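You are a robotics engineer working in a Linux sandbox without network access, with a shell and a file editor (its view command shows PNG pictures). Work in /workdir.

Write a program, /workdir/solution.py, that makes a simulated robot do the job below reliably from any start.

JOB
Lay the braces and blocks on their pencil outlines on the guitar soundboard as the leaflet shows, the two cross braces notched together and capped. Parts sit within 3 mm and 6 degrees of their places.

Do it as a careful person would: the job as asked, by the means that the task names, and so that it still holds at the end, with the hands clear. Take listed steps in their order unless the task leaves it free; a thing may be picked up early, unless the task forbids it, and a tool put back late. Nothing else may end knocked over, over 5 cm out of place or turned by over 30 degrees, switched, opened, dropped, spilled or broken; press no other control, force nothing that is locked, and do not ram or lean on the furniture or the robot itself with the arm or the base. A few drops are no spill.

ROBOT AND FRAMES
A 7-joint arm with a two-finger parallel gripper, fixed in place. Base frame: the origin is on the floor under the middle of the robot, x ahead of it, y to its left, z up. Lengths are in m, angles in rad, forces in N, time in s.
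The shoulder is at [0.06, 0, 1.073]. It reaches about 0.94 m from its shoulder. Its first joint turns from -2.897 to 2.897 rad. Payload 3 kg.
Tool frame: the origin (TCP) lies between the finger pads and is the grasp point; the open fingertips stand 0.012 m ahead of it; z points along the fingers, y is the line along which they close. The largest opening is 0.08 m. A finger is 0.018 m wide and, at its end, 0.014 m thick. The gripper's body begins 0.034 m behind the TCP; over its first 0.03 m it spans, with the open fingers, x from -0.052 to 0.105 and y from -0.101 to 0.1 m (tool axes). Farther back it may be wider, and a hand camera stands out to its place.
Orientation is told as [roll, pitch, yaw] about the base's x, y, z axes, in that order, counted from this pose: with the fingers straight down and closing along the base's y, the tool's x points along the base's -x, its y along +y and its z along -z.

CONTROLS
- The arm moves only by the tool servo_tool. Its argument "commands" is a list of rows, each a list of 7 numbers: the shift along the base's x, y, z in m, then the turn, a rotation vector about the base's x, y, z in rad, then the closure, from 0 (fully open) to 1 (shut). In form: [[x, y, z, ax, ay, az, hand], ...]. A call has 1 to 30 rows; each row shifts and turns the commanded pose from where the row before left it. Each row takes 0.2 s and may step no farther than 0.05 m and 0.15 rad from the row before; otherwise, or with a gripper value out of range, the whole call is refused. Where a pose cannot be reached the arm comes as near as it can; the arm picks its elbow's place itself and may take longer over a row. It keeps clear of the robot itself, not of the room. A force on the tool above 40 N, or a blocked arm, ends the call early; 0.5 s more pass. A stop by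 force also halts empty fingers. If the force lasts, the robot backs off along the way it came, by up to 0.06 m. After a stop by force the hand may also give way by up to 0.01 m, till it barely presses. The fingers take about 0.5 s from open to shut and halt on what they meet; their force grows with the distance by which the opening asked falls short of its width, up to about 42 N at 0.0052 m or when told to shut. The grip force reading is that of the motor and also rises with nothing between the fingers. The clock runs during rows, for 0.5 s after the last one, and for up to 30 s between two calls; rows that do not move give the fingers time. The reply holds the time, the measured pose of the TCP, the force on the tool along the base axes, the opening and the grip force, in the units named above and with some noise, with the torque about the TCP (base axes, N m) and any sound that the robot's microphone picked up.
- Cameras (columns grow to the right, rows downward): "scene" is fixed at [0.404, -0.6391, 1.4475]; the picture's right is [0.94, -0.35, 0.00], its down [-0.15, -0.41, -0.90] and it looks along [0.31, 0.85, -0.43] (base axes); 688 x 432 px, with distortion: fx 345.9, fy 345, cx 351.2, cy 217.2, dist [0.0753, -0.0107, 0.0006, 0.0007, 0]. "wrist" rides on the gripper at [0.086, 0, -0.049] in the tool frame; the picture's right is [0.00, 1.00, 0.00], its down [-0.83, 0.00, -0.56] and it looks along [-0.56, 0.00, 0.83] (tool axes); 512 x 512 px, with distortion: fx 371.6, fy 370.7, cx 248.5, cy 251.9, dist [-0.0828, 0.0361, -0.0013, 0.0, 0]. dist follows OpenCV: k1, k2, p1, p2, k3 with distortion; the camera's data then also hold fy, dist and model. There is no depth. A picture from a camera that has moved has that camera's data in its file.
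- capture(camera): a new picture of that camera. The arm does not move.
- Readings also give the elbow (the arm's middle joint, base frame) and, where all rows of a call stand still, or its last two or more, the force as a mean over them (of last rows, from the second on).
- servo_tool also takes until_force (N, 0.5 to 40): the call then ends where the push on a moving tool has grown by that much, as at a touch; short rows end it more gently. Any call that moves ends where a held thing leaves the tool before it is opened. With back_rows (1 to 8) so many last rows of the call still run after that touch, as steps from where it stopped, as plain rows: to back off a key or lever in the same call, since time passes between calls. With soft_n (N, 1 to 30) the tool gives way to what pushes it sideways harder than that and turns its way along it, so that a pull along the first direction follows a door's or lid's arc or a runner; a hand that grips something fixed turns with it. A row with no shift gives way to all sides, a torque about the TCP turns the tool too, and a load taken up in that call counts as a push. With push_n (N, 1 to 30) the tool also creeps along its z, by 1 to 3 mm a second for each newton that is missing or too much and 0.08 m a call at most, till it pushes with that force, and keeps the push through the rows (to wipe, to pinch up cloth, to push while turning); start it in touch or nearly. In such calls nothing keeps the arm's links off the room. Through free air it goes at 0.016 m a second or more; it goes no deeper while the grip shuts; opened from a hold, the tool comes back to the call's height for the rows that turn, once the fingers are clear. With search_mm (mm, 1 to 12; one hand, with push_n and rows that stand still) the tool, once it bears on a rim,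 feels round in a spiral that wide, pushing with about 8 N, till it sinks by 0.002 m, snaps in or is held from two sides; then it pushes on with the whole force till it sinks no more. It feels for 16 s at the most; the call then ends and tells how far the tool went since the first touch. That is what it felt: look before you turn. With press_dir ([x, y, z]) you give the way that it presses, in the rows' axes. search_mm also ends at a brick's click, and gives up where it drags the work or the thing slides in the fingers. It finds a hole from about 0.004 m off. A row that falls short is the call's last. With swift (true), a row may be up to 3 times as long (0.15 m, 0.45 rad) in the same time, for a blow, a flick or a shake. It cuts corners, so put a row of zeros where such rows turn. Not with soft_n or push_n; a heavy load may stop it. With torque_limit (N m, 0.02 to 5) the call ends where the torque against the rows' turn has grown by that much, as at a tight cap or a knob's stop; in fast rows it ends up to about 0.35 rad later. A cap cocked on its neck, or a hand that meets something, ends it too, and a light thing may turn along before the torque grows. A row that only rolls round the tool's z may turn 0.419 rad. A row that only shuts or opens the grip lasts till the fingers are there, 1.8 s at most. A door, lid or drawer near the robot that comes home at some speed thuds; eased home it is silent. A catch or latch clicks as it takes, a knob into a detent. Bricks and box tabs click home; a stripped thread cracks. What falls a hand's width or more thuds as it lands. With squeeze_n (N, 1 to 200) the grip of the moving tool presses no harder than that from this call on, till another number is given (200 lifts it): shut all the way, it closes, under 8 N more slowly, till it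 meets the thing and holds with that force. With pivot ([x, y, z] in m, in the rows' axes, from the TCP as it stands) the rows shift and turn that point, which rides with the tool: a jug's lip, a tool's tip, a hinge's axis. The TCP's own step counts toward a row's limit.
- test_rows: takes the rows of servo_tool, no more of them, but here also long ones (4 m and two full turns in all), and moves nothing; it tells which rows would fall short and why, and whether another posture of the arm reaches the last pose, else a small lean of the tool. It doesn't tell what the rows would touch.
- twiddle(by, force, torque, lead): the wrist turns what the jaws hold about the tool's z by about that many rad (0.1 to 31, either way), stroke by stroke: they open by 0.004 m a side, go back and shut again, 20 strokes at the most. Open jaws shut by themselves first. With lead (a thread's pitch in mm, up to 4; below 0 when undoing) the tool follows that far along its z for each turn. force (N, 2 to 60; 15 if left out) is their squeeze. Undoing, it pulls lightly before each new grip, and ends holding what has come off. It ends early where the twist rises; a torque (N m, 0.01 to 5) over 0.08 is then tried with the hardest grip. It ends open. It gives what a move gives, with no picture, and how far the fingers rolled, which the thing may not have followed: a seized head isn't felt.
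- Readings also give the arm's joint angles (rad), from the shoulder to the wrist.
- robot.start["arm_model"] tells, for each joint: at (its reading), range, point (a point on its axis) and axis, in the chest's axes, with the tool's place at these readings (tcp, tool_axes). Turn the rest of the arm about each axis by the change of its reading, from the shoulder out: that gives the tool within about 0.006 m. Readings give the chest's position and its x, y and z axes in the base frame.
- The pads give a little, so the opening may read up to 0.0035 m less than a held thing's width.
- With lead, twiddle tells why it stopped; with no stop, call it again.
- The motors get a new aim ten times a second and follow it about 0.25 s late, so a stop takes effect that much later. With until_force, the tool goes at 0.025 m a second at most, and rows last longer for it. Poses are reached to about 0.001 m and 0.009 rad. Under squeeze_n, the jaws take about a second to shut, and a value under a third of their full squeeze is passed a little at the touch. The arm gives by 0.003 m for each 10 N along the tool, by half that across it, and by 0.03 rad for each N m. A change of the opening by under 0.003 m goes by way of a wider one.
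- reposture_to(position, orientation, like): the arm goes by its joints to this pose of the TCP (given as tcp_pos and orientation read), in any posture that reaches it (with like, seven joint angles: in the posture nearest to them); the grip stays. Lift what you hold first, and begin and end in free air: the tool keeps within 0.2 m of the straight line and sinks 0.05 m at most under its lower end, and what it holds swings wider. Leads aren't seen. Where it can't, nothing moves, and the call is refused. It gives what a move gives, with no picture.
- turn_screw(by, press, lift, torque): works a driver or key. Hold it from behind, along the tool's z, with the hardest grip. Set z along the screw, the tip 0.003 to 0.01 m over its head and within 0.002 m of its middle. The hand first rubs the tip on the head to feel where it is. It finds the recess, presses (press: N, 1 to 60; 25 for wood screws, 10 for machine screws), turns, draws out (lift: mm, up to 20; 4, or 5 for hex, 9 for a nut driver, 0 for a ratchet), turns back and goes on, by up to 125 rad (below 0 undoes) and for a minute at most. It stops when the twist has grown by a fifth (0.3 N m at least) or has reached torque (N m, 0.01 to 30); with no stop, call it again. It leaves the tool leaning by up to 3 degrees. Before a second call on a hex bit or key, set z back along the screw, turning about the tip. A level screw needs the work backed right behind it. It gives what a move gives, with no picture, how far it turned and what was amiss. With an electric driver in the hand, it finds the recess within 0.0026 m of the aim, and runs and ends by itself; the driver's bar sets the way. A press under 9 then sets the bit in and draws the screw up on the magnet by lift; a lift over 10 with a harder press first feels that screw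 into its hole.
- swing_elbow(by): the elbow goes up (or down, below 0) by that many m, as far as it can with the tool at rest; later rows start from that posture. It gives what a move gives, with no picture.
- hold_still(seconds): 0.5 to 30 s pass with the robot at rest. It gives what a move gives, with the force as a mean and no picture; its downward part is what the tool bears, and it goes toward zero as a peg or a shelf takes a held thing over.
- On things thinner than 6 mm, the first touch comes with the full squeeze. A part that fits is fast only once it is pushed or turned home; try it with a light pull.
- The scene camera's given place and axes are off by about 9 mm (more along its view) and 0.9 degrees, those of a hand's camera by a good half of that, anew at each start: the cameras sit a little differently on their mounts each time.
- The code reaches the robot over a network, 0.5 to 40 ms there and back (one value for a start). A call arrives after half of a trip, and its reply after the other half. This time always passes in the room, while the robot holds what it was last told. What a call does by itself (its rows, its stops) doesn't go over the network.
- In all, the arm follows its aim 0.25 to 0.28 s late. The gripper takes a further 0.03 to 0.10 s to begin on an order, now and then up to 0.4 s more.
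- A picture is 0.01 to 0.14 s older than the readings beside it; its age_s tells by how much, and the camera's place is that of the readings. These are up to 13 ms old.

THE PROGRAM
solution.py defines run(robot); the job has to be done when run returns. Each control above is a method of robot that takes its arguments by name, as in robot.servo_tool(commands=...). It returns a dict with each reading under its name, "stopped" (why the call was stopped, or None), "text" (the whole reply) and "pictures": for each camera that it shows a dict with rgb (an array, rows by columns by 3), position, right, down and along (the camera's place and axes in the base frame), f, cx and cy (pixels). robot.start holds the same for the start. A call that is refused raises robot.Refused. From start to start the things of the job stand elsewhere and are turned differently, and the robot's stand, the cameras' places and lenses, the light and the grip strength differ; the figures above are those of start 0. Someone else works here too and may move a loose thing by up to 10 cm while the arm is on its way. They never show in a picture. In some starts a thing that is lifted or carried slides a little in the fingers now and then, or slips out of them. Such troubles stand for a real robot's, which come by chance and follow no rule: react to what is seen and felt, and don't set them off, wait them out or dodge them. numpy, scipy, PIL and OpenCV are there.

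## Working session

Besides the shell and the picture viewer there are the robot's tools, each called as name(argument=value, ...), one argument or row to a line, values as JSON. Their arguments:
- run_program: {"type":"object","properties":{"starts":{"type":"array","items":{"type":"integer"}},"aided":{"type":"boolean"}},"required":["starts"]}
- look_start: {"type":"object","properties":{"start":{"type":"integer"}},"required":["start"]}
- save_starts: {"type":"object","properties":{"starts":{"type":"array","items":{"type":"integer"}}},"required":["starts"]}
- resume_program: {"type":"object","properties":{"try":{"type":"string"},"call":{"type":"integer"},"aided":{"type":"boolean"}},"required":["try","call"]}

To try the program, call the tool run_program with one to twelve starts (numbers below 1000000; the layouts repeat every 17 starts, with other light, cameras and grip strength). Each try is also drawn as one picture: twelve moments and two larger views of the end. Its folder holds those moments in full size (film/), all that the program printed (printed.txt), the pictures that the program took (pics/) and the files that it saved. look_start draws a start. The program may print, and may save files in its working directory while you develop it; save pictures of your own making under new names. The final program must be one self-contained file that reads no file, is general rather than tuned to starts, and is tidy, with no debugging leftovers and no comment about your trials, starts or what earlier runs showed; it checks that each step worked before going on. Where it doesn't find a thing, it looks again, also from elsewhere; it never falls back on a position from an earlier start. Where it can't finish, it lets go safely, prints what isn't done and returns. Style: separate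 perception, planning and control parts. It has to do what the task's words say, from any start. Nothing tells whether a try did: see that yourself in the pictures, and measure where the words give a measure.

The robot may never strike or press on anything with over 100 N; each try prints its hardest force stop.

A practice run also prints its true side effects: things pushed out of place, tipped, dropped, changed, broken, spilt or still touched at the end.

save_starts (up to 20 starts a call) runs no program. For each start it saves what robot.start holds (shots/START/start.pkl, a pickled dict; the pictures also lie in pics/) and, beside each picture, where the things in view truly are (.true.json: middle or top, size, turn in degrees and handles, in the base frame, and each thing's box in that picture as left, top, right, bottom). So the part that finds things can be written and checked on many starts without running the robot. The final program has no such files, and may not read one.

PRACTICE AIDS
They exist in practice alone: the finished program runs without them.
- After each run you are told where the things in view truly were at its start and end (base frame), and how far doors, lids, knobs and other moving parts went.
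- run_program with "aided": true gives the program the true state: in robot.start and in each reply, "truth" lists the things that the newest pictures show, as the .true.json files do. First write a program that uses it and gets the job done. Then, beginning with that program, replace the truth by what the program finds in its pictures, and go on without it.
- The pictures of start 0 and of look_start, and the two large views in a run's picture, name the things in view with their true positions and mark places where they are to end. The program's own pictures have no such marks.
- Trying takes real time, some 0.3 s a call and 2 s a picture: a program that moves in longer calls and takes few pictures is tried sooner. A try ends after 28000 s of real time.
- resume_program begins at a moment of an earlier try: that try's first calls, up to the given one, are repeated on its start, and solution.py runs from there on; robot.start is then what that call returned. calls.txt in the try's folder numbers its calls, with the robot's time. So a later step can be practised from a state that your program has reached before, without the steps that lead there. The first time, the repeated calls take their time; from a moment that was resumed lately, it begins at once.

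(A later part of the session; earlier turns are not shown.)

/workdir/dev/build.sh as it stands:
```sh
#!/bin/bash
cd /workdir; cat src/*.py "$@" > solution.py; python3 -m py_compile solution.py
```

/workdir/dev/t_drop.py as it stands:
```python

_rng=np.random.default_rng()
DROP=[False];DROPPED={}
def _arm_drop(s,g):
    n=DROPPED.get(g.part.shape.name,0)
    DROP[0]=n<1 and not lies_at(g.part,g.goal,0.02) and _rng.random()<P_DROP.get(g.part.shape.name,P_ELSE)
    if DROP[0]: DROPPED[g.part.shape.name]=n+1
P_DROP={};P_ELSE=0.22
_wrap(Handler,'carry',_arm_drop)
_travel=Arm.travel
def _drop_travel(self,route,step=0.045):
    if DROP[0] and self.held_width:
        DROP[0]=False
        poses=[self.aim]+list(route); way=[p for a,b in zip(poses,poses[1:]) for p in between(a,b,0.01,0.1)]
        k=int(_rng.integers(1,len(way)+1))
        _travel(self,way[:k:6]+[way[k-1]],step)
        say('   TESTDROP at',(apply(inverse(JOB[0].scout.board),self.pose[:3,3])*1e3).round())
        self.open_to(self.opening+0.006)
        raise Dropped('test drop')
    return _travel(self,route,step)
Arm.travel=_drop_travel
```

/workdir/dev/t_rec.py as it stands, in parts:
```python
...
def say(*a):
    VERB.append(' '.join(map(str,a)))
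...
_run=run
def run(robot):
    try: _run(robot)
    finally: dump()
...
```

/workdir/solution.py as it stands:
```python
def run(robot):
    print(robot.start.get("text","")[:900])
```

```bash
cd /workdir; cat src/50_reach.py; sed -n 1,270p src/55_room.py
```

```text
# ======================================================================================
# Planning: what the arm reaches, and where to look from
# ======================================================================================

WRIST_MIDDLE = np.pi / 4    # the tool's heading against the arm's when the last joint is in mid range


def azimuth(point):
    return np.arctan2(point[1] - SHOULDER[1], point[0] - SHOULDER[0])


def heading_and_lean(tool):
    """The tool's turn about the vertical, as the wrist unwinds it, and its lean after that."""
    axes = tool @ FINGERS_DOWN
    middle = azimuth(tool[:3, 3]) + WRIST_MIDDLE
    heading = middle + wrap(np.arctan2(axes[1, 0] - axes[0, 1], axes[0, 0] + axes[1, 1]) - middle)
    return heading, rotation_vector(turn(z=-heading) @ axes)


def tool_pose(position, heading, lean=(0, 0, 0)):
    return shift(*position) @ turn(z=heading) @ turn(*lean) @ FINGERS_DOWN


def between(start, end, step=0.045, angle=0.13):
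    """Tool poses on the straight way from start (left out) to end."""
    (first, lean_first), (last, lean_last) = heading_and_lean(start), heading_and_lean(end)
    swing = np.hypot(last - first, np.linalg.norm(lean_last - lean_first))
    count = int(np.ceil(max(np.linalg.norm(end[:3, 3] - start[:3, 3]) / step, swing / angle, 1e-6)))
    return [tool_pose(start[:3, 3] + t * (end[:3, 3] - start[:3, 3]), first + t * (last - first),
                      lean_first + t * (lean_last - lean_first))
            for t in np.arange(1, count + 1) / count]


def stood_off(tool):
    """The tool pose, shifted away from the robot as far as the folded arm needs to move at ease."""
    outward, along = unit((tool[:3, 3] - SHOULDER) * (1, 1, 0)), tool[:3, 2]
    wrist = tool[:3, 3] - 0.207 * along - 0.088 * unit(outward - along * (outward @ along)) - SHOULDER
    missing = np.sqrt(max(0.235 ** 2 - wrist[2] ** 2, 0)) - wrist @ outward
    return shift(*max(missing, 0) * outward) @ tool


class Kinematics:
    """Where the arm is for a tool pose, in its plain posture with the elbow up."""

    LOW = np.array([-2.6, -1.5, -0.1, 0.62, -1.5, 0.0, -3.55])
    HIGH = np.array([2.6, 1.6, 0.1, 3.02, 1.5, 2.8, 2.0])

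    def __init__(self, start):
        model, chest = start["arm_model"], np.array(start["chest position"])
        self.zero, self.axes = np.array(model["at"]), unit(np.array(model["axis"]))
        self.points = chest + model["point"]
        self.tool = frame(chest + model["tcp"], np.array(model["tool_axes"]).T)
        self.missed = []            # tool poses that the real arm didn't get to

    def forward(self, joints):
        """The tool's pose, and each joint's axis and a point on it."""
        moved, axes, points = np.eye(4), [], []
        for axis, point, change in zip(self.axes, self.points, joints - self.zero):
            axes.append(moved[:3, :3] @ axis)
            points.append(apply(moved, point))
            spin = cv2.Rodrigues(axis * change)[0]
            moved = moved @ frame(point - spin @ point, spin)
        return moved @ self.tool, np.array(axes), np.array(points)

    def posture(self, tool):
        """The joint angles for this tool pose; None where the arm doesn't get there."""
        bearing, heading, free = azimuth(tool[:3, 3]), heading_and_lean(tool)[0], [0, 1, 3, 4, 5, 6]
        if (not 0.15 < np.linalg.norm(tool[:3, 3] - 0.207 * tool[:3, 2] - SHOULDER) < 0.81
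                or abs(heading - bearing - WRIST_MIDDLE) > 2.8
                or any(np.abs((tool - pose) * (0.1, 0.1, 0.1, 1)).max() < 0.015 for pose in self.missed)):
            return None
        joints = np.array([bearing, 0.4, 0, 1.8, 0, 1.0, bearing - heading])
        for _ in range(14):
            reached, axes, points = self.forward(joints)
            gap = np.r_[tool[:3, 3] - reached[:3, 3], rotation_vector(tool @ inverse(reached))]
            if np.abs(gap).max() < 0.002:
                return joints
            slopes = np.c_[np.cross(axes, reached[:3, 3] - points), axes].T[:, free]
            step = np.linalg.solve(slopes.T @ slopes + 1e-4 * np.eye(6), slopes.T @ gap)
            joints[free] += step * min(1, 0.6 / np.abs(step).max())
            joints = np.clip(joints, self.LOW, self.HIGH)
        return None

    def forearm(self, joints):
        """Points along the forearm and through the wrist."""
        _, axes, points = self.forward(joints)
        return np.vstack([np.linspace(points[3], points[5], 6), points[5] + np.outer((-0.07, 0.07), axes[5])])


def viewpoints(eye, target, heading):
    """Tool poses that put the camera at eye, aimed at target; the handiest first."""
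    axis = unit(np.asarray(target) - eye)
    right = unit(np.cross(axis, (0.8, 0.6, 0.0)) if abs(axis[2]) > 0.9 else np.cross(axis, UP))
    camera = frame(eye, np.array([right, np.cross(axis, right), axis]).T)
    tools = [camera @ turn(z=roll) @ inverse(CAMERA_SEAT) for roll in np.arange(0, 2 * np.pi, np.pi / 8)]
    costs = [abs(turned - heading) + 2 * np.linalg.norm(lean) for turned, lean in map(heading_and_lean, tools)]
    return [tools[i] for i in np.argsort(costs) if tools[i][2, 2] < -0.6]


def aimed_at(target, distance, heading, pitch):
    """The tool pose whose camera sees target from this distance."""
    tool = tool_pose((0, 0, 0), heading, (0, pitch, 0))
    return shift(*(target - apply(tool @ CAMERA_SEAT, (0, 0, distance)))) @ tool


# ======================================================================================
# Planning: clearances, routes and grasps
# ======================================================================================

def box_points(x_range, y_range, z_range, spacing):
    """Points on the surface of a box."""
    ticks = [np.linspace(low, high, int(abs(high - low) / spacing) + 2) for low, high in (x_range, y_range, z_range)]
    points = np.stack(np.meshgrid(*ticks, indexing="ij"), axis=-1)
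    outer = np.ones(points.shape[:3], bool)
    outer[1:-1, 1:-1, 1:-1] = False
    return points[outer]


@functools.cache
def finger_points(shut, opening):
    """The room (tool frame) that the fingers need between two openings."""
    tip = box_points((-0.0095, 0.0095), (shut / 2 + 0.001, opening / 2 + 0.0155), (-0.010, FINGERTIP), 0.003)
    root = box_points((-0.013, 0.013), (shut / 2 + 0.001, opening / 2 + 0.028), (-0.034, -0.012), 0.005)
    return np.vstack([tip, root, tip * (1, -1, 1), root * (1, -1, 1)])


HAND_BODY = np.vstack([box_points((-0.056, 0.109), (-0.105, 0.105), (-0.07, -0.034), 0.006),
                       box_points((-0.06, 0.06), (-0.06, 0.06), (-0.26, -0.07), 0.015)])
ARM_GIRTH = 0.075 * unit(box_points((-1, 1), (-1, 1), (-1, 0), 0.45) - (0, 0, 0.01))


class Room:
    """A height map of the bench with the parts on it."""

    def __init__(self, bench, parts):
        self.bench, self.heights = bench, bench.ground.copy()
        self.to_board = inverse(bench.board)
        for part in parts:
            local = apply(self.to_board @ part.pose, part.shape.skin(0.7 * MM))
            np.maximum.at(self.heights, self.cells(local), local[:, 2])

    def berth(self):
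        """The heights down to which the fingers keep a good distance from the parts and the bench's steps."""
        ground = self.bench.ground
        return np.maximum(widened(np.where(self.heights > ground, self.heights + 2 * MM, ground), 3), widened(ground, 7))

    def cells(self, local):
        grid = self.bench.grid
        return tuple(np.clip(np.round((local[:, :2] - grid.origin) / grid.cell).astype(int),
                             0, np.array(grid.shape) - 1).T)

    def gap(self, pose, points, heights=None):
        """How far the points, given in this pose's frame, can sink before one of them touches."""
        local = apply(self.to_board @ pose, points)
        return (local[:, 2] - (self.heights if heights is None else heights)[self.cells(local)]).min()

    def admits(self, tool, shut, opening):
        return self.gap(tool, finger_points(shut, opening)) > 0.7 * MM and self.gap(tool, HAND_BODY) > 3 * MM

    def crowds(self, tool, shut, opening):
        return self.gap(tool, finger_points(shut, opening), self.berth) < 0

    def reached(self, arm, *tools):
        """Whether the arm gets to all these poses with its forearm clear."""
        return all((joints := arm.posture(tool)) is not None
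                   and self.gap(np.eye(4), (arm.forearm(joints)[:, None] + ARM_GIRTH).reshape(-1, 3)) > 0
                   for tool in tools)

    def worked_at(self, arm, tool):
        """Whether the arm gets to this pose from above."""
        return self.reached(arm, tool, shift(z=LIFT) @ tool, overlooking(tool))


LIFT = 0.025                # how far the tool goes straight up from a grasp


def overlooking(tool):
    return stood_off(shift(z=0.06) @ tool)


def plan_route(arm, room, start, goal, points):
    """Tool poses from start to goal: up, across and down, as low as is safe.

    points (tool frame) are all that moves with the tool.  None if no route is in reach.
    """
    margin, first, last = 0.025, heading_and_lean(start), heading_and_lean(goal)
    middle = apply(room.bench.board, (-0.02, 0, start[2, 3] - room.bench.board[2, 3]))
    detours = [[], [tool_pose(goal[:3, 3], *first)], [tool_pose(start[:3, 3], *last)],
               [tool_pose(middle, *first), tool_pose(middle, *last)],
               [tool_pose(middle, first[0]), tool_pose(middle, last[0])]]
    routes = []
    for number, detour in enumerate(detours):
        stops = [start, *detour, goal]
        swept = [start] + [p for a, b in zip(stops, stops[1:]) for p in between(a, b, 0.012, 0.06)]
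        height = max([p[2, 3] + margin - gap for p in swept if (gap := room.gap(p, points)) < margin], default=0)
        route = [stood_off(shift(z=max(0, height - p[2, 3])) @ p) for p in stops]
        routes.append((max(height, min(start[2, 3], goal[2, 3])) + 0.01 * number, route))
    for _, route in sorted(routes, key=lambda option: option[0]):
        if room.reached(arm, *(p for a, b in zip(route, route[1:]) for p in between(a, b, 0.08, 0.35))):
            return route + [goal]
    return None


@dataclass
class Move:
    """A part, how the tool holds it, and where it is then laid down."""
    part: Part
    hold: np.ndarray        # the tool's pose in the part's frame
    goal: np.ndarray
    width: float
    opening: float
    cost: float
    askew: float = 0.0      # how far the pads have to roll the part as they shut on it
    support: Part = None    # the block that it is laid on

    @property
    def pick(self):
        """The tool's pose at the grip; from the side it is a little high, so that the part rolls clear of its support."""
        if not self.askew:
            return self.part.pose @ self.hold
        rolled = levelled(self.part) @ self.part.shape.turned(turn(x=self.askew)[:3, :3])
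        return rolled @ shift(y=-np.sign(self.askew) * 0.38 * self.part.shape.size[2]) @ self.hold


RELEASE_GAP = 0.005
WIDEST_GRIP = 0.06
LEAST_CONTACT = 6 * MM ** 2
EASY = 4.5                  # the cost up to which a move is made without looking for a better way
SLIDE_REACH = 0.006         # a part that is this near to its goal is slid there


@functools.cache
def holds(shape, stance, turning):
    """The ways to hold a part that is to be set down in this stance, the best first.

    Each is a cost, the width between the fingers and (cost, tool pose) for several depths.
    """
    options = []
    for quarter in range(4):
        facing = inverse(shape.stances[stance]) @ turn(z=quarter * np.pi / 2)
        span, width, _ = np.abs(facing[:3, :3].T) @ shape.size
        if width > WIDEST_GRIP:
            continue
        if shape in BLOCKS and not stance:
            found = block_holds(shape, span, quarter % 2)
        else:
            found = (turning_holds if turning else bar_holds)(shape, facing)
        for cost, tools in found:
            tools = [(extra, facing @ tool @ FINGERS_DOWN) for extra, tool in tools]
            options.append((cost + quarter % 2 * (0.5 if shape in BLOCKS else 3), width,
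                            [t for t in tools if apply(inverse(t[1]), shape.corners)[:, 2].min() > -0.03]))
    return sorted(options, key=lambda option: option[0])


def block_holds(shape, span, by_its_ends):
    """Near the top at any lean; for a block that lies flat, also toward the face that is up."""
    for lean, side in itertools.product(np.radians((0, 8, 16, 24, 32, 37, 40, 43, 46, 50, 55)), (1, -1)):
        for offset in span / 2 + np.array([-0.004, 0, 0.003]) if by_its_ends and lean > 0.6 else [0]:
            yield 6 * lean + offset / 0.03, [(extra, shift(side * offset, 0, shape.size[2] - depth) @ turn(y=side * lean))
                                             for extra, depth in ((0, 0.011), (0.1, 0.005), (0.2, 0.018))]


def bar_holds(shape, facing):
    """With the fingertips down beside the bar; a grip on its top edge or its very end is the last resort."""
    x, y, z = apply(inverse(facing), shape.skin(0.001)).T
    end = x.max()
    inner = [offset for offset in np.arange(-0.14, 0.141, 0.01) if abs(offset) < max(end - 0.012, MM)]
    for offset in inner + [side * (end + out) for side in (1, -1) for out in (-0.006, -0.002, 0.002, 0.004) if end + out > MM]:
        top = min(z[(np.abs(x - offset) < 0.005) & (side * y > y.max() - 0.2 * MM)].max(initial=0) for side in (1, -1))
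        deepest = max(MM, 0.2 * top - 0.5 * MM)
        for lean in np.radians((0, -10, 10, -20, 20, -30, -40)):
            for extra, tips in ((0, np.arange(deepest, top - 2.4 * MM, 1.2 * MM)),
                                (EASY, [top - 2 * MM] if top > 2.99 * MM else [])):
                yield (6 * abs(lean) + abs(offset) / 0.015 + extra + EASY * (offset not in inner),
                       [(2.5 * (tip - deepest) / top, shift(offset, 0, tip + 0.0095 * abs(np.sin(lean)))
                         @ turn(y=lean) @ shift(z=FINGERTIP)) for tip in tips])


def turning_holds(shape, facing):
    """With a corner of the pads on a short part's ends, so that the hand can turn it over."""
    corners = apply(inverse(facing), shape.corners)
    middle = corners[corners[:, 1] > corners[:, 1].max() - 0.1 * MM].mean(axis=0) * (1, 0, 1)
    for lean, side in itertools.product(np.radians((38, 42, 46, 50, 55, 60, 66)), (1, -1)):
        yield lean, [(100 * along - 300 * depth + 1,
                      shift(*middle) @ turn(y=side * lean) @ shift(side * along, 0, FINGERTIP - depth))
                     for along, depth in itertools.product((0.005, 0.0065, 0.008), (0.0007, 0.0015, 0.0025))]


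def pad_contact(shape, hold):
    """The area in which the pads touch the part, on the side where it is less."""
    skin, areas = apply(inverse(hold), shape.skin(0.001)), []
    for side in (1, -1):
        x, y, z = skin.T
        patch = skin[(side * y > y.max() - 0.2 * MM) & (np.abs(x) < 0.009) & (z < FINGERTIP), ::2]
        areas.append(cv2.contourArea(cv2.convexHull(np.float32(patch))) if len(patch) else 0)
    return min(areas)


class Grasps:
    """The ways to take a part where it lies and set it down in a stance; the room must not hold the part."""

    def __init__(self, arm, room, part, stance=0):
        self.arm, self.room, self.part = arm, room, part
        self.holds = holds(part.shape, stance, stance != part.stance)
        self.twins = [twin for twin in part.shape.twins
                      if (part.pose @ twin @ inverse(part.shape.stances[stance]))[2, 2] > -0.45]
        self.picks = functools.cache(self.picks)

    def picks(self, number):
        """(cost, twin, hold, opening) of those holds of one kind that fit the part where it lies."""
        room, picks = self.room, []
        cost, width, depths = self.holds[number]
        for twin, (extra, hold) in itertools.product(self.twins, depths):
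            pick = self.part.pose @ twin @ hold
            setbacks = self.part.setbacks_at(Move, pick)
            if pick[2, 2] < -0.5 and abs(pick[2, 1]) < 0.45 and setbacks < 3:
                spare = next((s for s in (0.012, 0.007) if room.admits(pick, width, width + s)), None)
                if spare and pad_contact(self.part.shape, hold) > LEAST_CONTACT and room.worked_at(self.arm, pick):
                    risk = (spare < 0.01) + room.crowds(pick, width, width + spare) + 2.5 * setbacks
                    awkwardness = strain(pick) + 3 * (1 + pick[2, 2]) + 2 * abs(pick[2, 1])
                    picks.append((cost + extra + risk + awkwardness, twin, hold, width + spare))
        return sorted(picks, key=lambda pick: pick[0])

    def any(self, limit=np.inf):
        """Whether the part can be taken at all, or at a cost under this limit."""
        return any(pick[0] < limit for number, (least, _, _) in enumerate(self.holds) if least < limit
                   for pick in self.picks(number))

    def move_to(self, goal, limit=np.inf):
        """The best move that also fits the part at this goal, or None."""
        room, best = self.room, None
        for number, (least, width, _) in enumerate(self.holds):
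            if least >= limit:
                break
            for cost, twin, hold, opening in self.picks(number):
                place = goal @ hold
                if cost < limit and room.admits(place, width, width + RELEASE_GAP):
                    cost += strain(place) + room.crowds(place, width, width + RELEASE_GAP)
                    if cost < limit and room.worked_at(self.arm, place):
                        best, limit = Move(self.part, twin @ hold, goal @ inverse(twin), width, opening, cost), cost
        return best


def strain(tool):
    """The cost of a wrist that is wound far round, and of an arm that is tightly folded."""
    lifted = shift(z=LIFT) @ tool
    return 0.1 * abs(heading_and_lean(tool)[0] - azimuth(tool[:3, 3]) - 0.6) + 120 * np.linalg.norm(stood_off(lifted) - lifted)


def plan_grasp(arm, room, part, goal, limit=np.inf):
    return Grasps(arm, room, part).move_to(goal, limit)


def roomy_spots(room, size, parts):
    """Level frames where a part of this size has room, the best first."""
    bench, scored = room.bench, []
    taken = np.vstack([apply(inverse(bench.board) @ p.pose, p.shape.skin(0.02))[:, :2] for p in parts]
                      + [along_outline(WORKBOARD, 0.02)[0]])
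    length, width = size[:2] + (0.012, 0.024)
    around = box_points((-length / 2, length / 2), (-width / 2, width / 2), (0, 0.001), 0.004)
    for rank, spot in flat_spots(bench, size):
        corners = placed_outline(spot, rectangle(min(length, 0.12 + 0.3 * length), width))
        if room.gap(bench.board @ spot, around) > -0.5 * MM and apply(spot, around)[:, 0].min() > BENCH_FRONT:
            scored.append((rank - np.linalg.norm(corners[:, None] - taken, axis=2).min(), bench.board @ spot))
    chosen = []
    for _, spot in sorted(scored, key=lambda option: option[0]):
        if len(chosen) < 64 and not any(np.abs((spot - other) * (0.1, 0.1, 0.1, 1)).max() < 0.05 for other in chosen):
            chosen.append(spot)
    return chosen


def flat_spots(bench, size):
    """Level frames at many headings on bare felt, else on the soundboard."""
    foot = rectangle(min(size[0], 0.1 + 0.3 * size[0]) + 0.02, size[1] + 0.02)
```

```bash
cd /workdir; sed -n 270,540p src/55_room.py; cat dev/brief.sh dev/short.sh
```

```text
    foot = rectangle(min(size[0], 0.1 + 0.3 * size[0]) + 0.02, size[1] + 0.02)
    surfaces = [(mat @ shift(z=MAT_Z), 0) for mat in bench.mats] + [(shift(y=-0.11), 1)]
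    for (surface, rank), x, y, eighth in itertools.product(surfaces, np.arange(-0.12, 0.121, 0.03),
                                                          np.arange(-0.075, 0.076, 0.015), range(8)):
        spot = surface @ shift(x, y) @ turn(z=eighth * np.pi / 4)
        if np.allclose(bench.ground_at(placed_outline(spot, foot)), spot[2, 3]):
            yield rank, spot


def settlings(size, turned):
    """(cost, pose) of the ways to let a part go; one that is turned over may be left to drop the last bit."""
    if not turned:
        return [(0, np.eye(4))]
    options = []
    for share, drop in itertools.product((0, 0.45, -0.45, 0.7, -0.7), (0, 0.002, 0.004, 0.006)):
        edge, angle = shift(y=-np.sign(share) * size[1] / 2), share * np.arctan2(size[1], size[2])
        if drop == 0 or size[2] < 0.02:
            options.append((2 * abs(share) + 300 * drop, shift(z=drop) @ edge @ turn(x=angle) @ inverse(edge)))
    return sorted(options, key=lambda option: option[0])


def plan_parking(arm, bench, parts, part, stance, suits=lambda pose: True, spots=64):
    """A move that sets the part down on a free spot in this stance, where that suits what is to follow."""
    others, rest = [other for other in parts if other is not part], part.shape.stances[stance]
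    grasps, best = Grasps(arm, Room(bench, others), part, stance), None
    size = np.abs(rest[:3, :3]) @ part.shape.size
    for rank, spot in enumerate(roomy_spots(grasps.room, size, others)[:spots]):
        if best and (rank % 16 == 0 or best.cost < 1):
            break
        for handicap, settling in settlings(size, stance != part.stance):
            move = grasps.move_to(spot @ settling @ rest, best.cost - handicap - 0.3 if best else np.inf)
            if move and suits(spot @ rest):
                best = replace(move, cost=move.cost + handicap)
    return best


SIDE_OPENING = 0.05


def side_grips(arm, room, part, most_askew=45, margin=0.0):
    """Grips from the side on a fallen bar that lies high up, the flattest first; their goal is left open."""
    width, side = part.shape.size[1], -np.sign(part.pose[2, 1])
    for askew, offset, facing in itertools.product(range(24, most_askew + 1, 3), (0.045, -0.045, 0.034, -0.034), (0, np.pi)):
        hold = shift(offset, 0, FINGERTIP + 0.5 * MM) @ turn(z=facing) @ FINGERS_DOWN
        move = Move(part, hold, None, width, SIDE_OPENING, 1.0, side * np.radians(askew))
        if (part.setbacks_at(Move, move.pick) < 3 and room.gap(move.pick, HAND_BODY) > 3 * MM + margin
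                and room.admits(move.pick, width, SIDE_OPENING) and room.worked_at(arm, move.pick)):
            yield move


def plan_side_grip(arm, bench, others, part):
    """The move that takes a fallen bar from the top of a block and stands it on a free spot."""
    room = Room(bench, others)
    for move in itertools.islice(side_grips(arm, room, part), 4):
        for spot in roomy_spots(room, part.shape.size, others):
            move.goal = shift(z=3 * MM) @ spot @ turn(x=np.sign(move.askew) * np.radians(8))
            place = move.goal @ move.hold
            if strain(place) < 0.3 and room.admits(shift(z=2 * MM) @ place, move.width, 0.024) and room.worked_at(arm, place):
                return move
    return None


def plan_turning(arm, bench, others, part):
    """The move that takes a fallen block, or a short part by its ends, and sets it down a quarter turn on."""
    upside_down = part.shape.stances[part.stance][2, 2] < 0
    return plan_parking(arm, bench, others + [part], part, int(upside_down), spots=24)


def plan_perching(arm, grasps, block, suits):
    """The move that lays a fallen part across the top of a block, where that suits what is to follow."""
    shape = grasps.part.shape
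    balanced = shape.stances[grasps.part.stance] @ shift(-shape.skin(0.001)[:, 0].mean())
    for heading in np.radians((90, -90, 65, -65, 115, -115)):
        goal = upright(block).pose @ turn(z=heading) @ shift(z=block.shape.size[2]) @ balanced
        if (move := grasps.move_to(goal)) and suits(goal):
            return replace(move, support=block)
    return None


def plan_raising(arm, bench, parts, part):
    """The next step in standing a fallen part up.

    A block or a short part is turned over in the hand, and a long bar is gripped from the side.
    Where the hand has no room to lean for that, the part first goes to a free spot or on top of a block.
    """
    def suits(pose, most_askew=39):
        lying = Part(part.shape, pose)
        if short:
            return plan_turning(arm, bench, others, lying)
        return len(list(itertools.islice(side_grips(arm, grasps.room, lying, most_askew, 2 * MM), 2))) == 2

    others, short = [other for other in parts if other is not part], part.shape.size[0] < WIDEST_GRIP
    grasps = Grasps(arm, Room(bench, others), part, part.stance)
    move = (plan_turning if short else plan_side_grip)(arm, bench, others, part)
    if move or not grasps.any():
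        return move
    blocks = sorted((p for p in others if p.shape in BLOCKS and part.shape not in BLOCKS),
                    key=lambda p: (p.stance, p.shape is TAIL))
    for block in blocks:
        if abs(block.pose[2, 2]) > 0.999 and (move := plan_perching(arm, grasps, block, suits)):
            return move
    if short and (move := plan_parking(arm, bench, parts, part, part.stance, suits, spots=16)):
        return move
    for block, most_askew in itertools.product(blocks, (33, 39)):
        if move := plan_parking(arm, bench, parts, block, 0, lambda pose: plan_perching(
                arm, grasps, Part(block.shape, pose), functools.partial(suits, most_askew=most_askew))):
            return move
    return None


def upright(part):
    return Part(part.shape, max((part.pose @ twin for twin in part.shape.twins), key=lambda pose: pose[2, 2]))


@dataclass
class Drag:
    """A part that the fingers don't get round, and a stroke of the fingertips that pulls it into the open."""
    part: Part
    start: np.ndarray
    end: np.ndarray
    goal: np.ndarray
    opening: float
    support = None


def fingertip_seats(grip, opening):
    """Tool poses over a level frame: with both shut fingertips, or with one of the open hand, which fits a narrower gap."""
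    asides = [(0, 0), *(point for radius in (1, 2, 3, 4, 6, 8) for point in circle(radius * MM)[::8])]
    tilts = [turn(x=roll) @ shift(y=opening / 2 + 0.008) for roll in (0.13, 0.21)] if opening else [np.eye(4)]
    for tilt, aside, quarter in itertools.product(tilts, asides, range(4)):
        yield grip @ shift(*aside) @ turn(z=quarter * np.pi / 2) @ tilt @ FINGERS_DOWN


def plan_drag(arm, bench, parts, part):
    """Pull the part till it can be gripped: sideways by one end, along its length, or along the workboard's end."""
    room, alone = Room(bench, [other for other in parts if other is not part]), Room(bench, [part])
    if Grasps(arm, room, part, part.stance).any(EASY):
        return None
    level, size, second_best = part.level, part.shape.size, None
    core = (part.shape.skin(0.003) - part.shape.middle) * (1 - 3 * MM / size) + part.shape.middle
    grips = [level @ shift(end * (size[0] / 2 - 0.002)) @ turn(z=np.pi / 2) for end in (1, -1)]
    grips += [level, frame(part.middle, bench.board[:3, :3])]

    @functools.cache
    def starts(number, opening):
        fingers = finger_points(opening, opening)
        tools = (shift(z=-alone.gap(tool, fingers)) @ tool for tool in fingertip_seats(grips[number], opening))
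        return [tool for tool in tools if part.setbacks_at(Drag, tool) < 3
                and room.admits(tool, opening, opening) and room.worked_at(arm, tool)]

    distances = (0.012, 0.02, *np.arange(0.035, 0.36, 0.02))
    for opening, distance, side, number in itertools.product((0, 0.075, 0.06, 0.045), distances, (1, -1), range(len(grips))):
        motions = [shift(*side * way * grips[number][:3, 0]) for way in np.linspace(0, distance, 12)]
        moved = Part(part.shape, motions[-1] @ part.pose)
        if (apply(room.to_board, moved.middle)[0] < BENCH_FRONT + 0.02
                or min(room.gap(motion @ part.pose, core) for motion in motions) < -MM):
            continue
        start = next((tool for tool in starts(number, opening) if room.worked_at(arm, motions[-1] @ tool)
                      and all(room.admits(motion @ tool, opening, opening) for motion in motions)), None)
        if start is not None:
            drag = Drag(part, start, motions[-1] @ start, moved.pose, opening)
            grasps = Grasps(arm, room, moved, part.stance)
            if grasps.any(EASY):
                return drag
            second_best = second_best or (drag if grasps.any() else None)
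    return second_best


def plan_move(arm, bench, parts, loose, part, goal):
    """The next step toward the goal: straight there, by way of a free spot, or to clear the way."""
    def clear_away(other):
        for _ in parts:
            other = next((p for p in parts if p is not other and covers(bench, p, other)), other)
        return plan_parking(arm, bench, parts, other, other.stance) or plan_drag(arm, bench, parts, other)

    def make_room(movable, enough):
        near = [other for other in movable if min(np.linalg.norm(other.middle[:2] - p[:2])
                                                  for p in (part.middle, goal[:3, 3])) < 0.2]
        return next(filter(None, map(clear_away, in_the_way(bench, others, near, part, enough))), None)

    others = [other for other in parts if other is not part]
    room, neighbours = Room(bench, others), [other for other in loose if other is not part]
    if not lies_at(part, goal, SLIDE_REACH):
        for other in neighbours:
            if (covers(bench, other, part)
                    or Room(bench, [other]).gap(goal @ shift(z=MM), widened_skin(part.shape, 0.7 * MM)) < 0):
                return clear_away(other)
    if part.stance:
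        return (plan_raising(arm, bench, parts, part)
                or make_room(neighbours, lambda cleared: Grasps(arm, cleared, part, part.stance).any(EASY))
                or plan_drag(arm, bench, parts, part))
    direct = plan_grasp(arm, room, part, goal)
    if direct and (direct.cost < EASY or lies_at(part, goal, SLIDE_REACH)):
        return direct
    if move := make_room([other for other in neighbours if other.shape in BLOCKS or not direct],
                         lambda cleared: plan_grasp(arm, cleared, part, goal, EASY if direct else np.inf)):
        return move
    if Grasps(arm, room, Part(part.shape, goal)).any(EASY):
        direct = plan_parking(arm, bench, parts, part, 0, spots=32,
                              suits=lambda spot: plan_grasp(arm, room, Part(part.shape, spot), goal, EASY)) or direct
    return direct or plan_drag(arm, bench, parts, part)


def in_the_way(bench, others, movable, part, enough):
    """As few of the movable parts as have to go for the room to be enough; none if that doesn't help."""
    def helps(gone):
        return enough(Room(bench, [p for p in others if p not in gone]))

    gone = sorted(movable, key=lambda p: np.linalg.norm(p.middle - part.middle))
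    if not gone or not helps(gone):
        return []
    for other in gone[::-1]:
        if helps(fewer := [p for p in gone if p is not other]):
            gone = fewer
    return gone


def covers(bench, part, other):
    """Whether the part lies over some of the other."""
    if np.linalg.norm(part.middle - other.middle) > (part.shape.size[0] + other.shape.size[0]) / 2 + 0.02:
        return False
    upper, lower = (Room(bench, [p]).heights for p in (part, other))
    return opened((upper > lower + MM) & (lower > bench.ground), 3).any()


def lap(pose):
    """The foot of the notch of a cross brace in this pose."""
    return apply(pose, (NOTCH_AT, 0, 0))


def widened_skin(shape, by):
    return (shape.skin(0.002) - shape.middle) * (1 + np.array([2 * by, 2 * by, 0]) / shape.size) + shape.middle


def roomy_side(room, move):
    """The small level shift from the goal at which the part comes down clear of its neighbours."""
    skin, fingers = widened_skin(move.part.shape, 3.5 * MM), finger_points(move.width, move.width + 0.003)
    shifts = [np.eye(4)] + [shift(*offset) for radius in (2 * MM, 3.5 * MM) for offset in circle(radius)[::4]]
    return max(shifts, key=lambda aside: min(room.gap(aside @ move.goal, skin), -3 * MM,
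                                             room.gap(aside @ move.goal @ move.hold, fingers)))


def plan_view(arm, room, start, eye, target, points):
    """A tool pose whose camera is at eye, or near it, and aimed at target; None if the arm gets to none."""
    outward = unit((eye - SHOULDER) * (1, 1, 0))
    for out, up in sorted(itertools.product(np.arange(-0.3, 0.16, 0.03), (0, 0.04, 0.08)), key=lambda o: np.hypot(*o)):
        for tool in viewpoints(eye + out * outward + up * UP, target, heading_and_lean(start)[0]):
            if np.allclose(stood_off(tool), tool) and room.gap(tool, points) > 0.025 and room.reached(arm, tool):
                return tool
    return None


def centred(part, tool):
    """The part's pose once the pads have shut on it and lined it up between them."""
    axes = part.pose[:3, :3]
    across = axes[:, np.abs(tool[:3, 1] @ axes).argmax()]
    across = across * np.sign(across @ tool[:3, 1])
    pivot = tool[:3, 3] + across * ((part.middle - tool[:3, 3]) @ across)
    return shift(*tool[:3, 3]) @ turn(*np.cross(across, tool[:3, 1])) @ shift(*-pivot) @ part.pose


def lies_at(part, goal, within):
    """Whether the part's middle is this near to the goal's, and it is hardly turned against it."""
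    gap = part.middle - apply(goal, part.shape.middle)
    turned = min(np.linalg.norm(rotation_vector(inverse(goal) @ part.pose @ twin)) for twin in part.shape.twins)
    return (np.hypot(*gap[:2]) < within and abs(gap[2]) < 2 * MM
            and turned < min(0.03 * within / MM, 3 * within / part.shape.size[0]))


#!/bin/bash
# the log without the uneventful places
python3 - "$@" <<'P'
import sys,re
for d in sys.argv[1:]:
    print('=====',d); blocks=[];cur=None
    for l in open(d+'/log.txt'):
        l=l.rstrip()
        if l.startswith('PLACE'):
            if cur is None or cur[0]!=l: cur=[l]; blocks.append(cur)
            continue
        if l.startswith('   feel') or l.startswith('  held'): continue
        if cur is None: cur=['START']; blocks.append(cur)
        l=re.sub(r'soundhole |cross |long |wide |upper bar','',l); l=re.sub(r' +',' ',l).replace('[ ','[').replace('Trying again: ','').replace('examined ','ex ')
        l=re.sub(r' t [0-9.]+ pic',' pic',l); l=re.sub(r' \[t [0-9.]+\]','',l); l=l.replace('; the commanded pose is now the measured one','')
        cur.append(l)
    for b in blocks:
        if len(b)>4 or any('!!' in l for l in b): print('\n'.join(b))
P
#!/bin/bash
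for d in "$@"; do echo == $d; grep -v -E "feel|held|PLACE" $d/log.txt | sed -E 's/soundhole |examined |Trying again: |finger |cross |long //g; s/ +/ /g; s/ t [0-9.]+ pic/ pic/; s/err \[[^]]*\]//; s/\[ /[/g; s/open [0-9.]+ //; s/ \[t [0-9.]+\]//' | cut -c1-120; done
```

```bash
cd /workdir; ls runs/020_start38; cat runs/020_start38/printed.txt; grep -n "swing_elbow" runs/020_start38/calls.txt; sed -n 330,340p runs/020_start38/calls.txt | cut -c1-250; grep -n "feel" runs/020_start38/log.txt | head -40
```

```text
calls.txt
film
film.png
log.txt
pics
pics.pkl
printed.txt
rec.pkl
solution.py
Not laid: wide flat brace, bridge plate, soundhole strip, soundhole strip, lower cross brace, upper cross brace, lap cap, thick upper bar, long tone bar, long tone bar, finger brace, finger brace, finger brace, neck block, tail block
tries [24, 24, 16, 24, 24, 24, 24, 24, 24, 24, 24, 24, 24, 24, 24, 24, 24] pics 112 MB 259 cpu 237
66:66 68.2 s swing_elbow
80:80 80.1 s swing_elbow
216:216 366.4 s swing_elbow
335:335 549.5 s swing_elbow
337:337 551.0 s swing_elbow
354:354 569.4 s swing_elbow
367:367 593.3 s swing_elbow
395:395 632.9 s swing_elbow
650:650 1010.8 s swing_elbow
330 542.6 s servo_tool
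331 543.3 s servo_tool
332 545.0 s servo_tool
333 546.2 s servo_tool
334 548.7 s servo_tool
335 549.5 s swing_elbow
336 550.2 s servo_tool
337 551.0 s swing_elbow
338 554.0 s servo_tool
339 554.7 s servo_tool
340 555.5 s servo_tool
5:   feel False [-0.16  0.13  1.22] [-0.17  0.12  0.09] [-0.1, 0.0, 0.1]
6:   feel False [0.74 0.73 0.52] [ 0.11 -0.29  0.09] [0.3, 0.1, 0.3]
8:   feel False [-0.35 -0.88  0.2 ] [ 0.34 -0.04 -0.05] [0.7, 0.9, 0.0]
14:   feel False [-0.11 -0.63  1.32] [-0.11  0.    0.01] [0.2, -0.2, -0.1]
15:   feel False [-0.71  0.37 -0.38] [-0.11  0.    0.01] [0.5, 0.5, -0.1]
17:   feel False [0.27 1.02 1.6 ] [-0.18 -0.09 -0.06] [-0.9, -0.3, 0.4]
18:   feel True [-0.36 -0.05  5.5 ] [ 0.14  0.25 -0.06] [0.2, -0.3, 1.2]
22:   feel False [-0.53 -0.27 -0.61] [ 0.11 -0.13 -0.02] [0.5, -0.2, -0.1]
23:   feel False [-0.03 -0.47 -0.27] [ 0.05 -0.23 -0.02] [0.1, 0.2, -0.4]
25:   feel False [0.89 0.6  0.39] [0.11 0.16 0.14] [0.1, 0.2, -0.1]
26:   feel True [ 0.09 -0.1   5.19] [0.11 0.16 0.14] [0.1, -0.2, 0.6]
30:   feel False [-0.05  0.8  -0.38] [-0.23 -0.    0.38] [0.0, -0.2, 0.3]
31:   feel False [-0.35 -0.6  -0.38] [ 0.11 -0.12 -0.14] [0.0, 0.3, 0.2]
33:   feel False [ 0.64 -0.56  0.7 ] [0.08 0.09 0.1 ] [-0.3, 0.0, -1.0]
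34:   feel True [-0.66 -0.26  5.8 ] [0.08 0.09 0.1 ] [-0.3, 0.0, 1.1]
41:   feel False [-0.79  0.04 -0.28] [ 0.01 -0.18  0.1 ] [0.2, 0.3, 0.1]
42:   feel False [-0.79 -0.36  0.45] [ 0.01 -0.18  0.1 ] [-0.4, -0.2, -0.2]
44:   feel False [-0.61  1.11 -0.25] [ 0.06 -0.22  0.12] [-0.5, -0.1, -0.2]
45:   feel True [ 0.69 -0.39  6.05] [-0.23  0.11  0.16] [-0.3, 0.6, -0.3]
50:   feel False [ 0.27 -1.02 -0.68] [-0.01  0.29  0.06] [-1.1, 0.1, -0.1]
51:   feel False [0.07 0.38 0.62] [ 0.29 -0.11  0.06] [0.5, -0.2, 0.3]
53:   feel False [-0.03  0.22 -0.9 ] [-0.24  0.27  0.16] [-0.4, -0.2, -0.4]
54:   feel True [ 0.47 -1.08  5.7 ] [ 0.05 -0.03  0.1 ] [-0.4, 0.1, 0.3]
55:   feel True [-0.23 -0.78  5.7 ] [-0.01 -0.13  0.1 ] [-0.3, 0.1, 1.3]
59:   feel False [-0.31 -0.57  0.87] [-0.04  0.16  0.36] [-0.3, 0.0, 0.5]
60:   feel False [-0.21 -0.27  0.37] [0.01 0.26 0.36] [-0.7, 0.3, 0.4]
62:   feel False [-0.41  0.65  0.58] [-0.15  0.17 -0.08] [-0.3, 0.5, 0.4]
63:   feel True [0.59 0.05 5.98] [-0.15  0.17 -0.08] [0.2, 0.5, 0.3]
67:   feel False [0.45 0.91 1.92] [ 0.28 -0.29 -0.14] [0.5, 0.5, 0.1]
68:   feel False [ 1.15  0.01 -0.28] [-0.11  0.12 -0.14] [-0.2, -0.5, 1.1]
70:   feel False [-0.18  0.42  0.  ] [0.17 0.11 0.14] [-0.6, 0.4, 0.2]
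71:   feel True [0.72 1.22 5.7 ] [-0.11 -0.23  0.2 ] [-0.5, -0.6, -0.6]
72:   feel True [ 0.02 -0.48  5.7 ] [-0.11 -0.34  0.2 ] [0.4, 0.3, -0.9]
79:   feel False [1.28 0.06 0.52] [-0.08  0.08  0.03] [0.9, -0.3, -0.2]
80:   feel False [ 0.38 -0.44  0.22] [-0.08  0.08  0.03] [-0.1, 0.3, 0.5]
82:   feel False [-0.95 -0.78  0.58] [ 0.17 -0.1  -0.09] [0.1, -0.3, 0.8]
87:   feel False [0.44 0.99 0.12] [-0.29  0.12  0.26] [-0.1, 0.1, 0.1]
88:   feel False [-0.26  0.19  0.32] [-0.   -0.23 -0.25] [0.5, -0.9, -0.4]
90:   feel False [ 0.44 -0.19  0.2 ] [-0.    0.    0.21] [-0.7, -0.5, 0.0]
91:   feel True [ 0.34 -0.29  5.8 ] [-0.    0.   -0.31] [0.9, -0.5, 0.5]
```

```bash
cd /workdir; python3 - <<'P'
s=open('dev/t_rec.py').read()
s=s.replace('''def run(robot):
    try: _run(robot)''','''class Proxy:
    def __init__(s,robot): s._r=robot; s.n=0; s.seen=set()
    def __getattr__(s,name):
        f=getattr(s._r,name)
        if name in ('start','Refused') or not callable(f): return f
        def g(**k):
            s.n+=1
            r=f(**k)
            st=r.get('stopped'); F=np.linalg.norm(r.get('wrist_force',[0,0,0])); txt=r.get('text','')
            if (st and ('until_force' not in k or '40' in st or 'block' in st)) or F>12 or (name!='servo_tool' and name!='capture'):
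                say('   CALL',s.n,name,'t',r.get('t'),'stopped:',st,'F',r.get('wrist_force'),'z',r.get('tcp_pos'))
            for w in ('thud','crack','click','sound'):
                if w in txt: say('   SOUND',s.n,[l for l in txt.split('\\n') if w in l][:1]); break
            with open('replies.txt','a') as o: o.write('%d %s %s t %s st %s F %s p %s\\n'%(s.n,name,{a:b for a,b in k.items() if a!='commands'},r.get('t'),st,r.get('wrist_force'),r.get('tcp_pos')))
            return r
        return g
def run(robot):
    try: _run(Proxy(robot))''')
open('dev/t_rec.py','w').write(s)
P
dev/build.sh dev/t_rec.py dev/t_drop.py; tail -5 solution.py; df -h /workdir | tail -1; du -sh runs
```

```text
        say('   TESTDROP at',(apply(inverse(JOB[0].scout.board),self.pose[:3,3])*1e3).round())
        self.open_to(self.opening+0.006)
        raise Dropped('test drop')
    return _travel(self,route,step)
Arm.travel=_drop_travel
/dev/vda        252G   14G   68G  18% /
12G	runs
```

```bash
cd /workdir; dev/build.sh dev/t_rec.py
```

```text
(no output)
```

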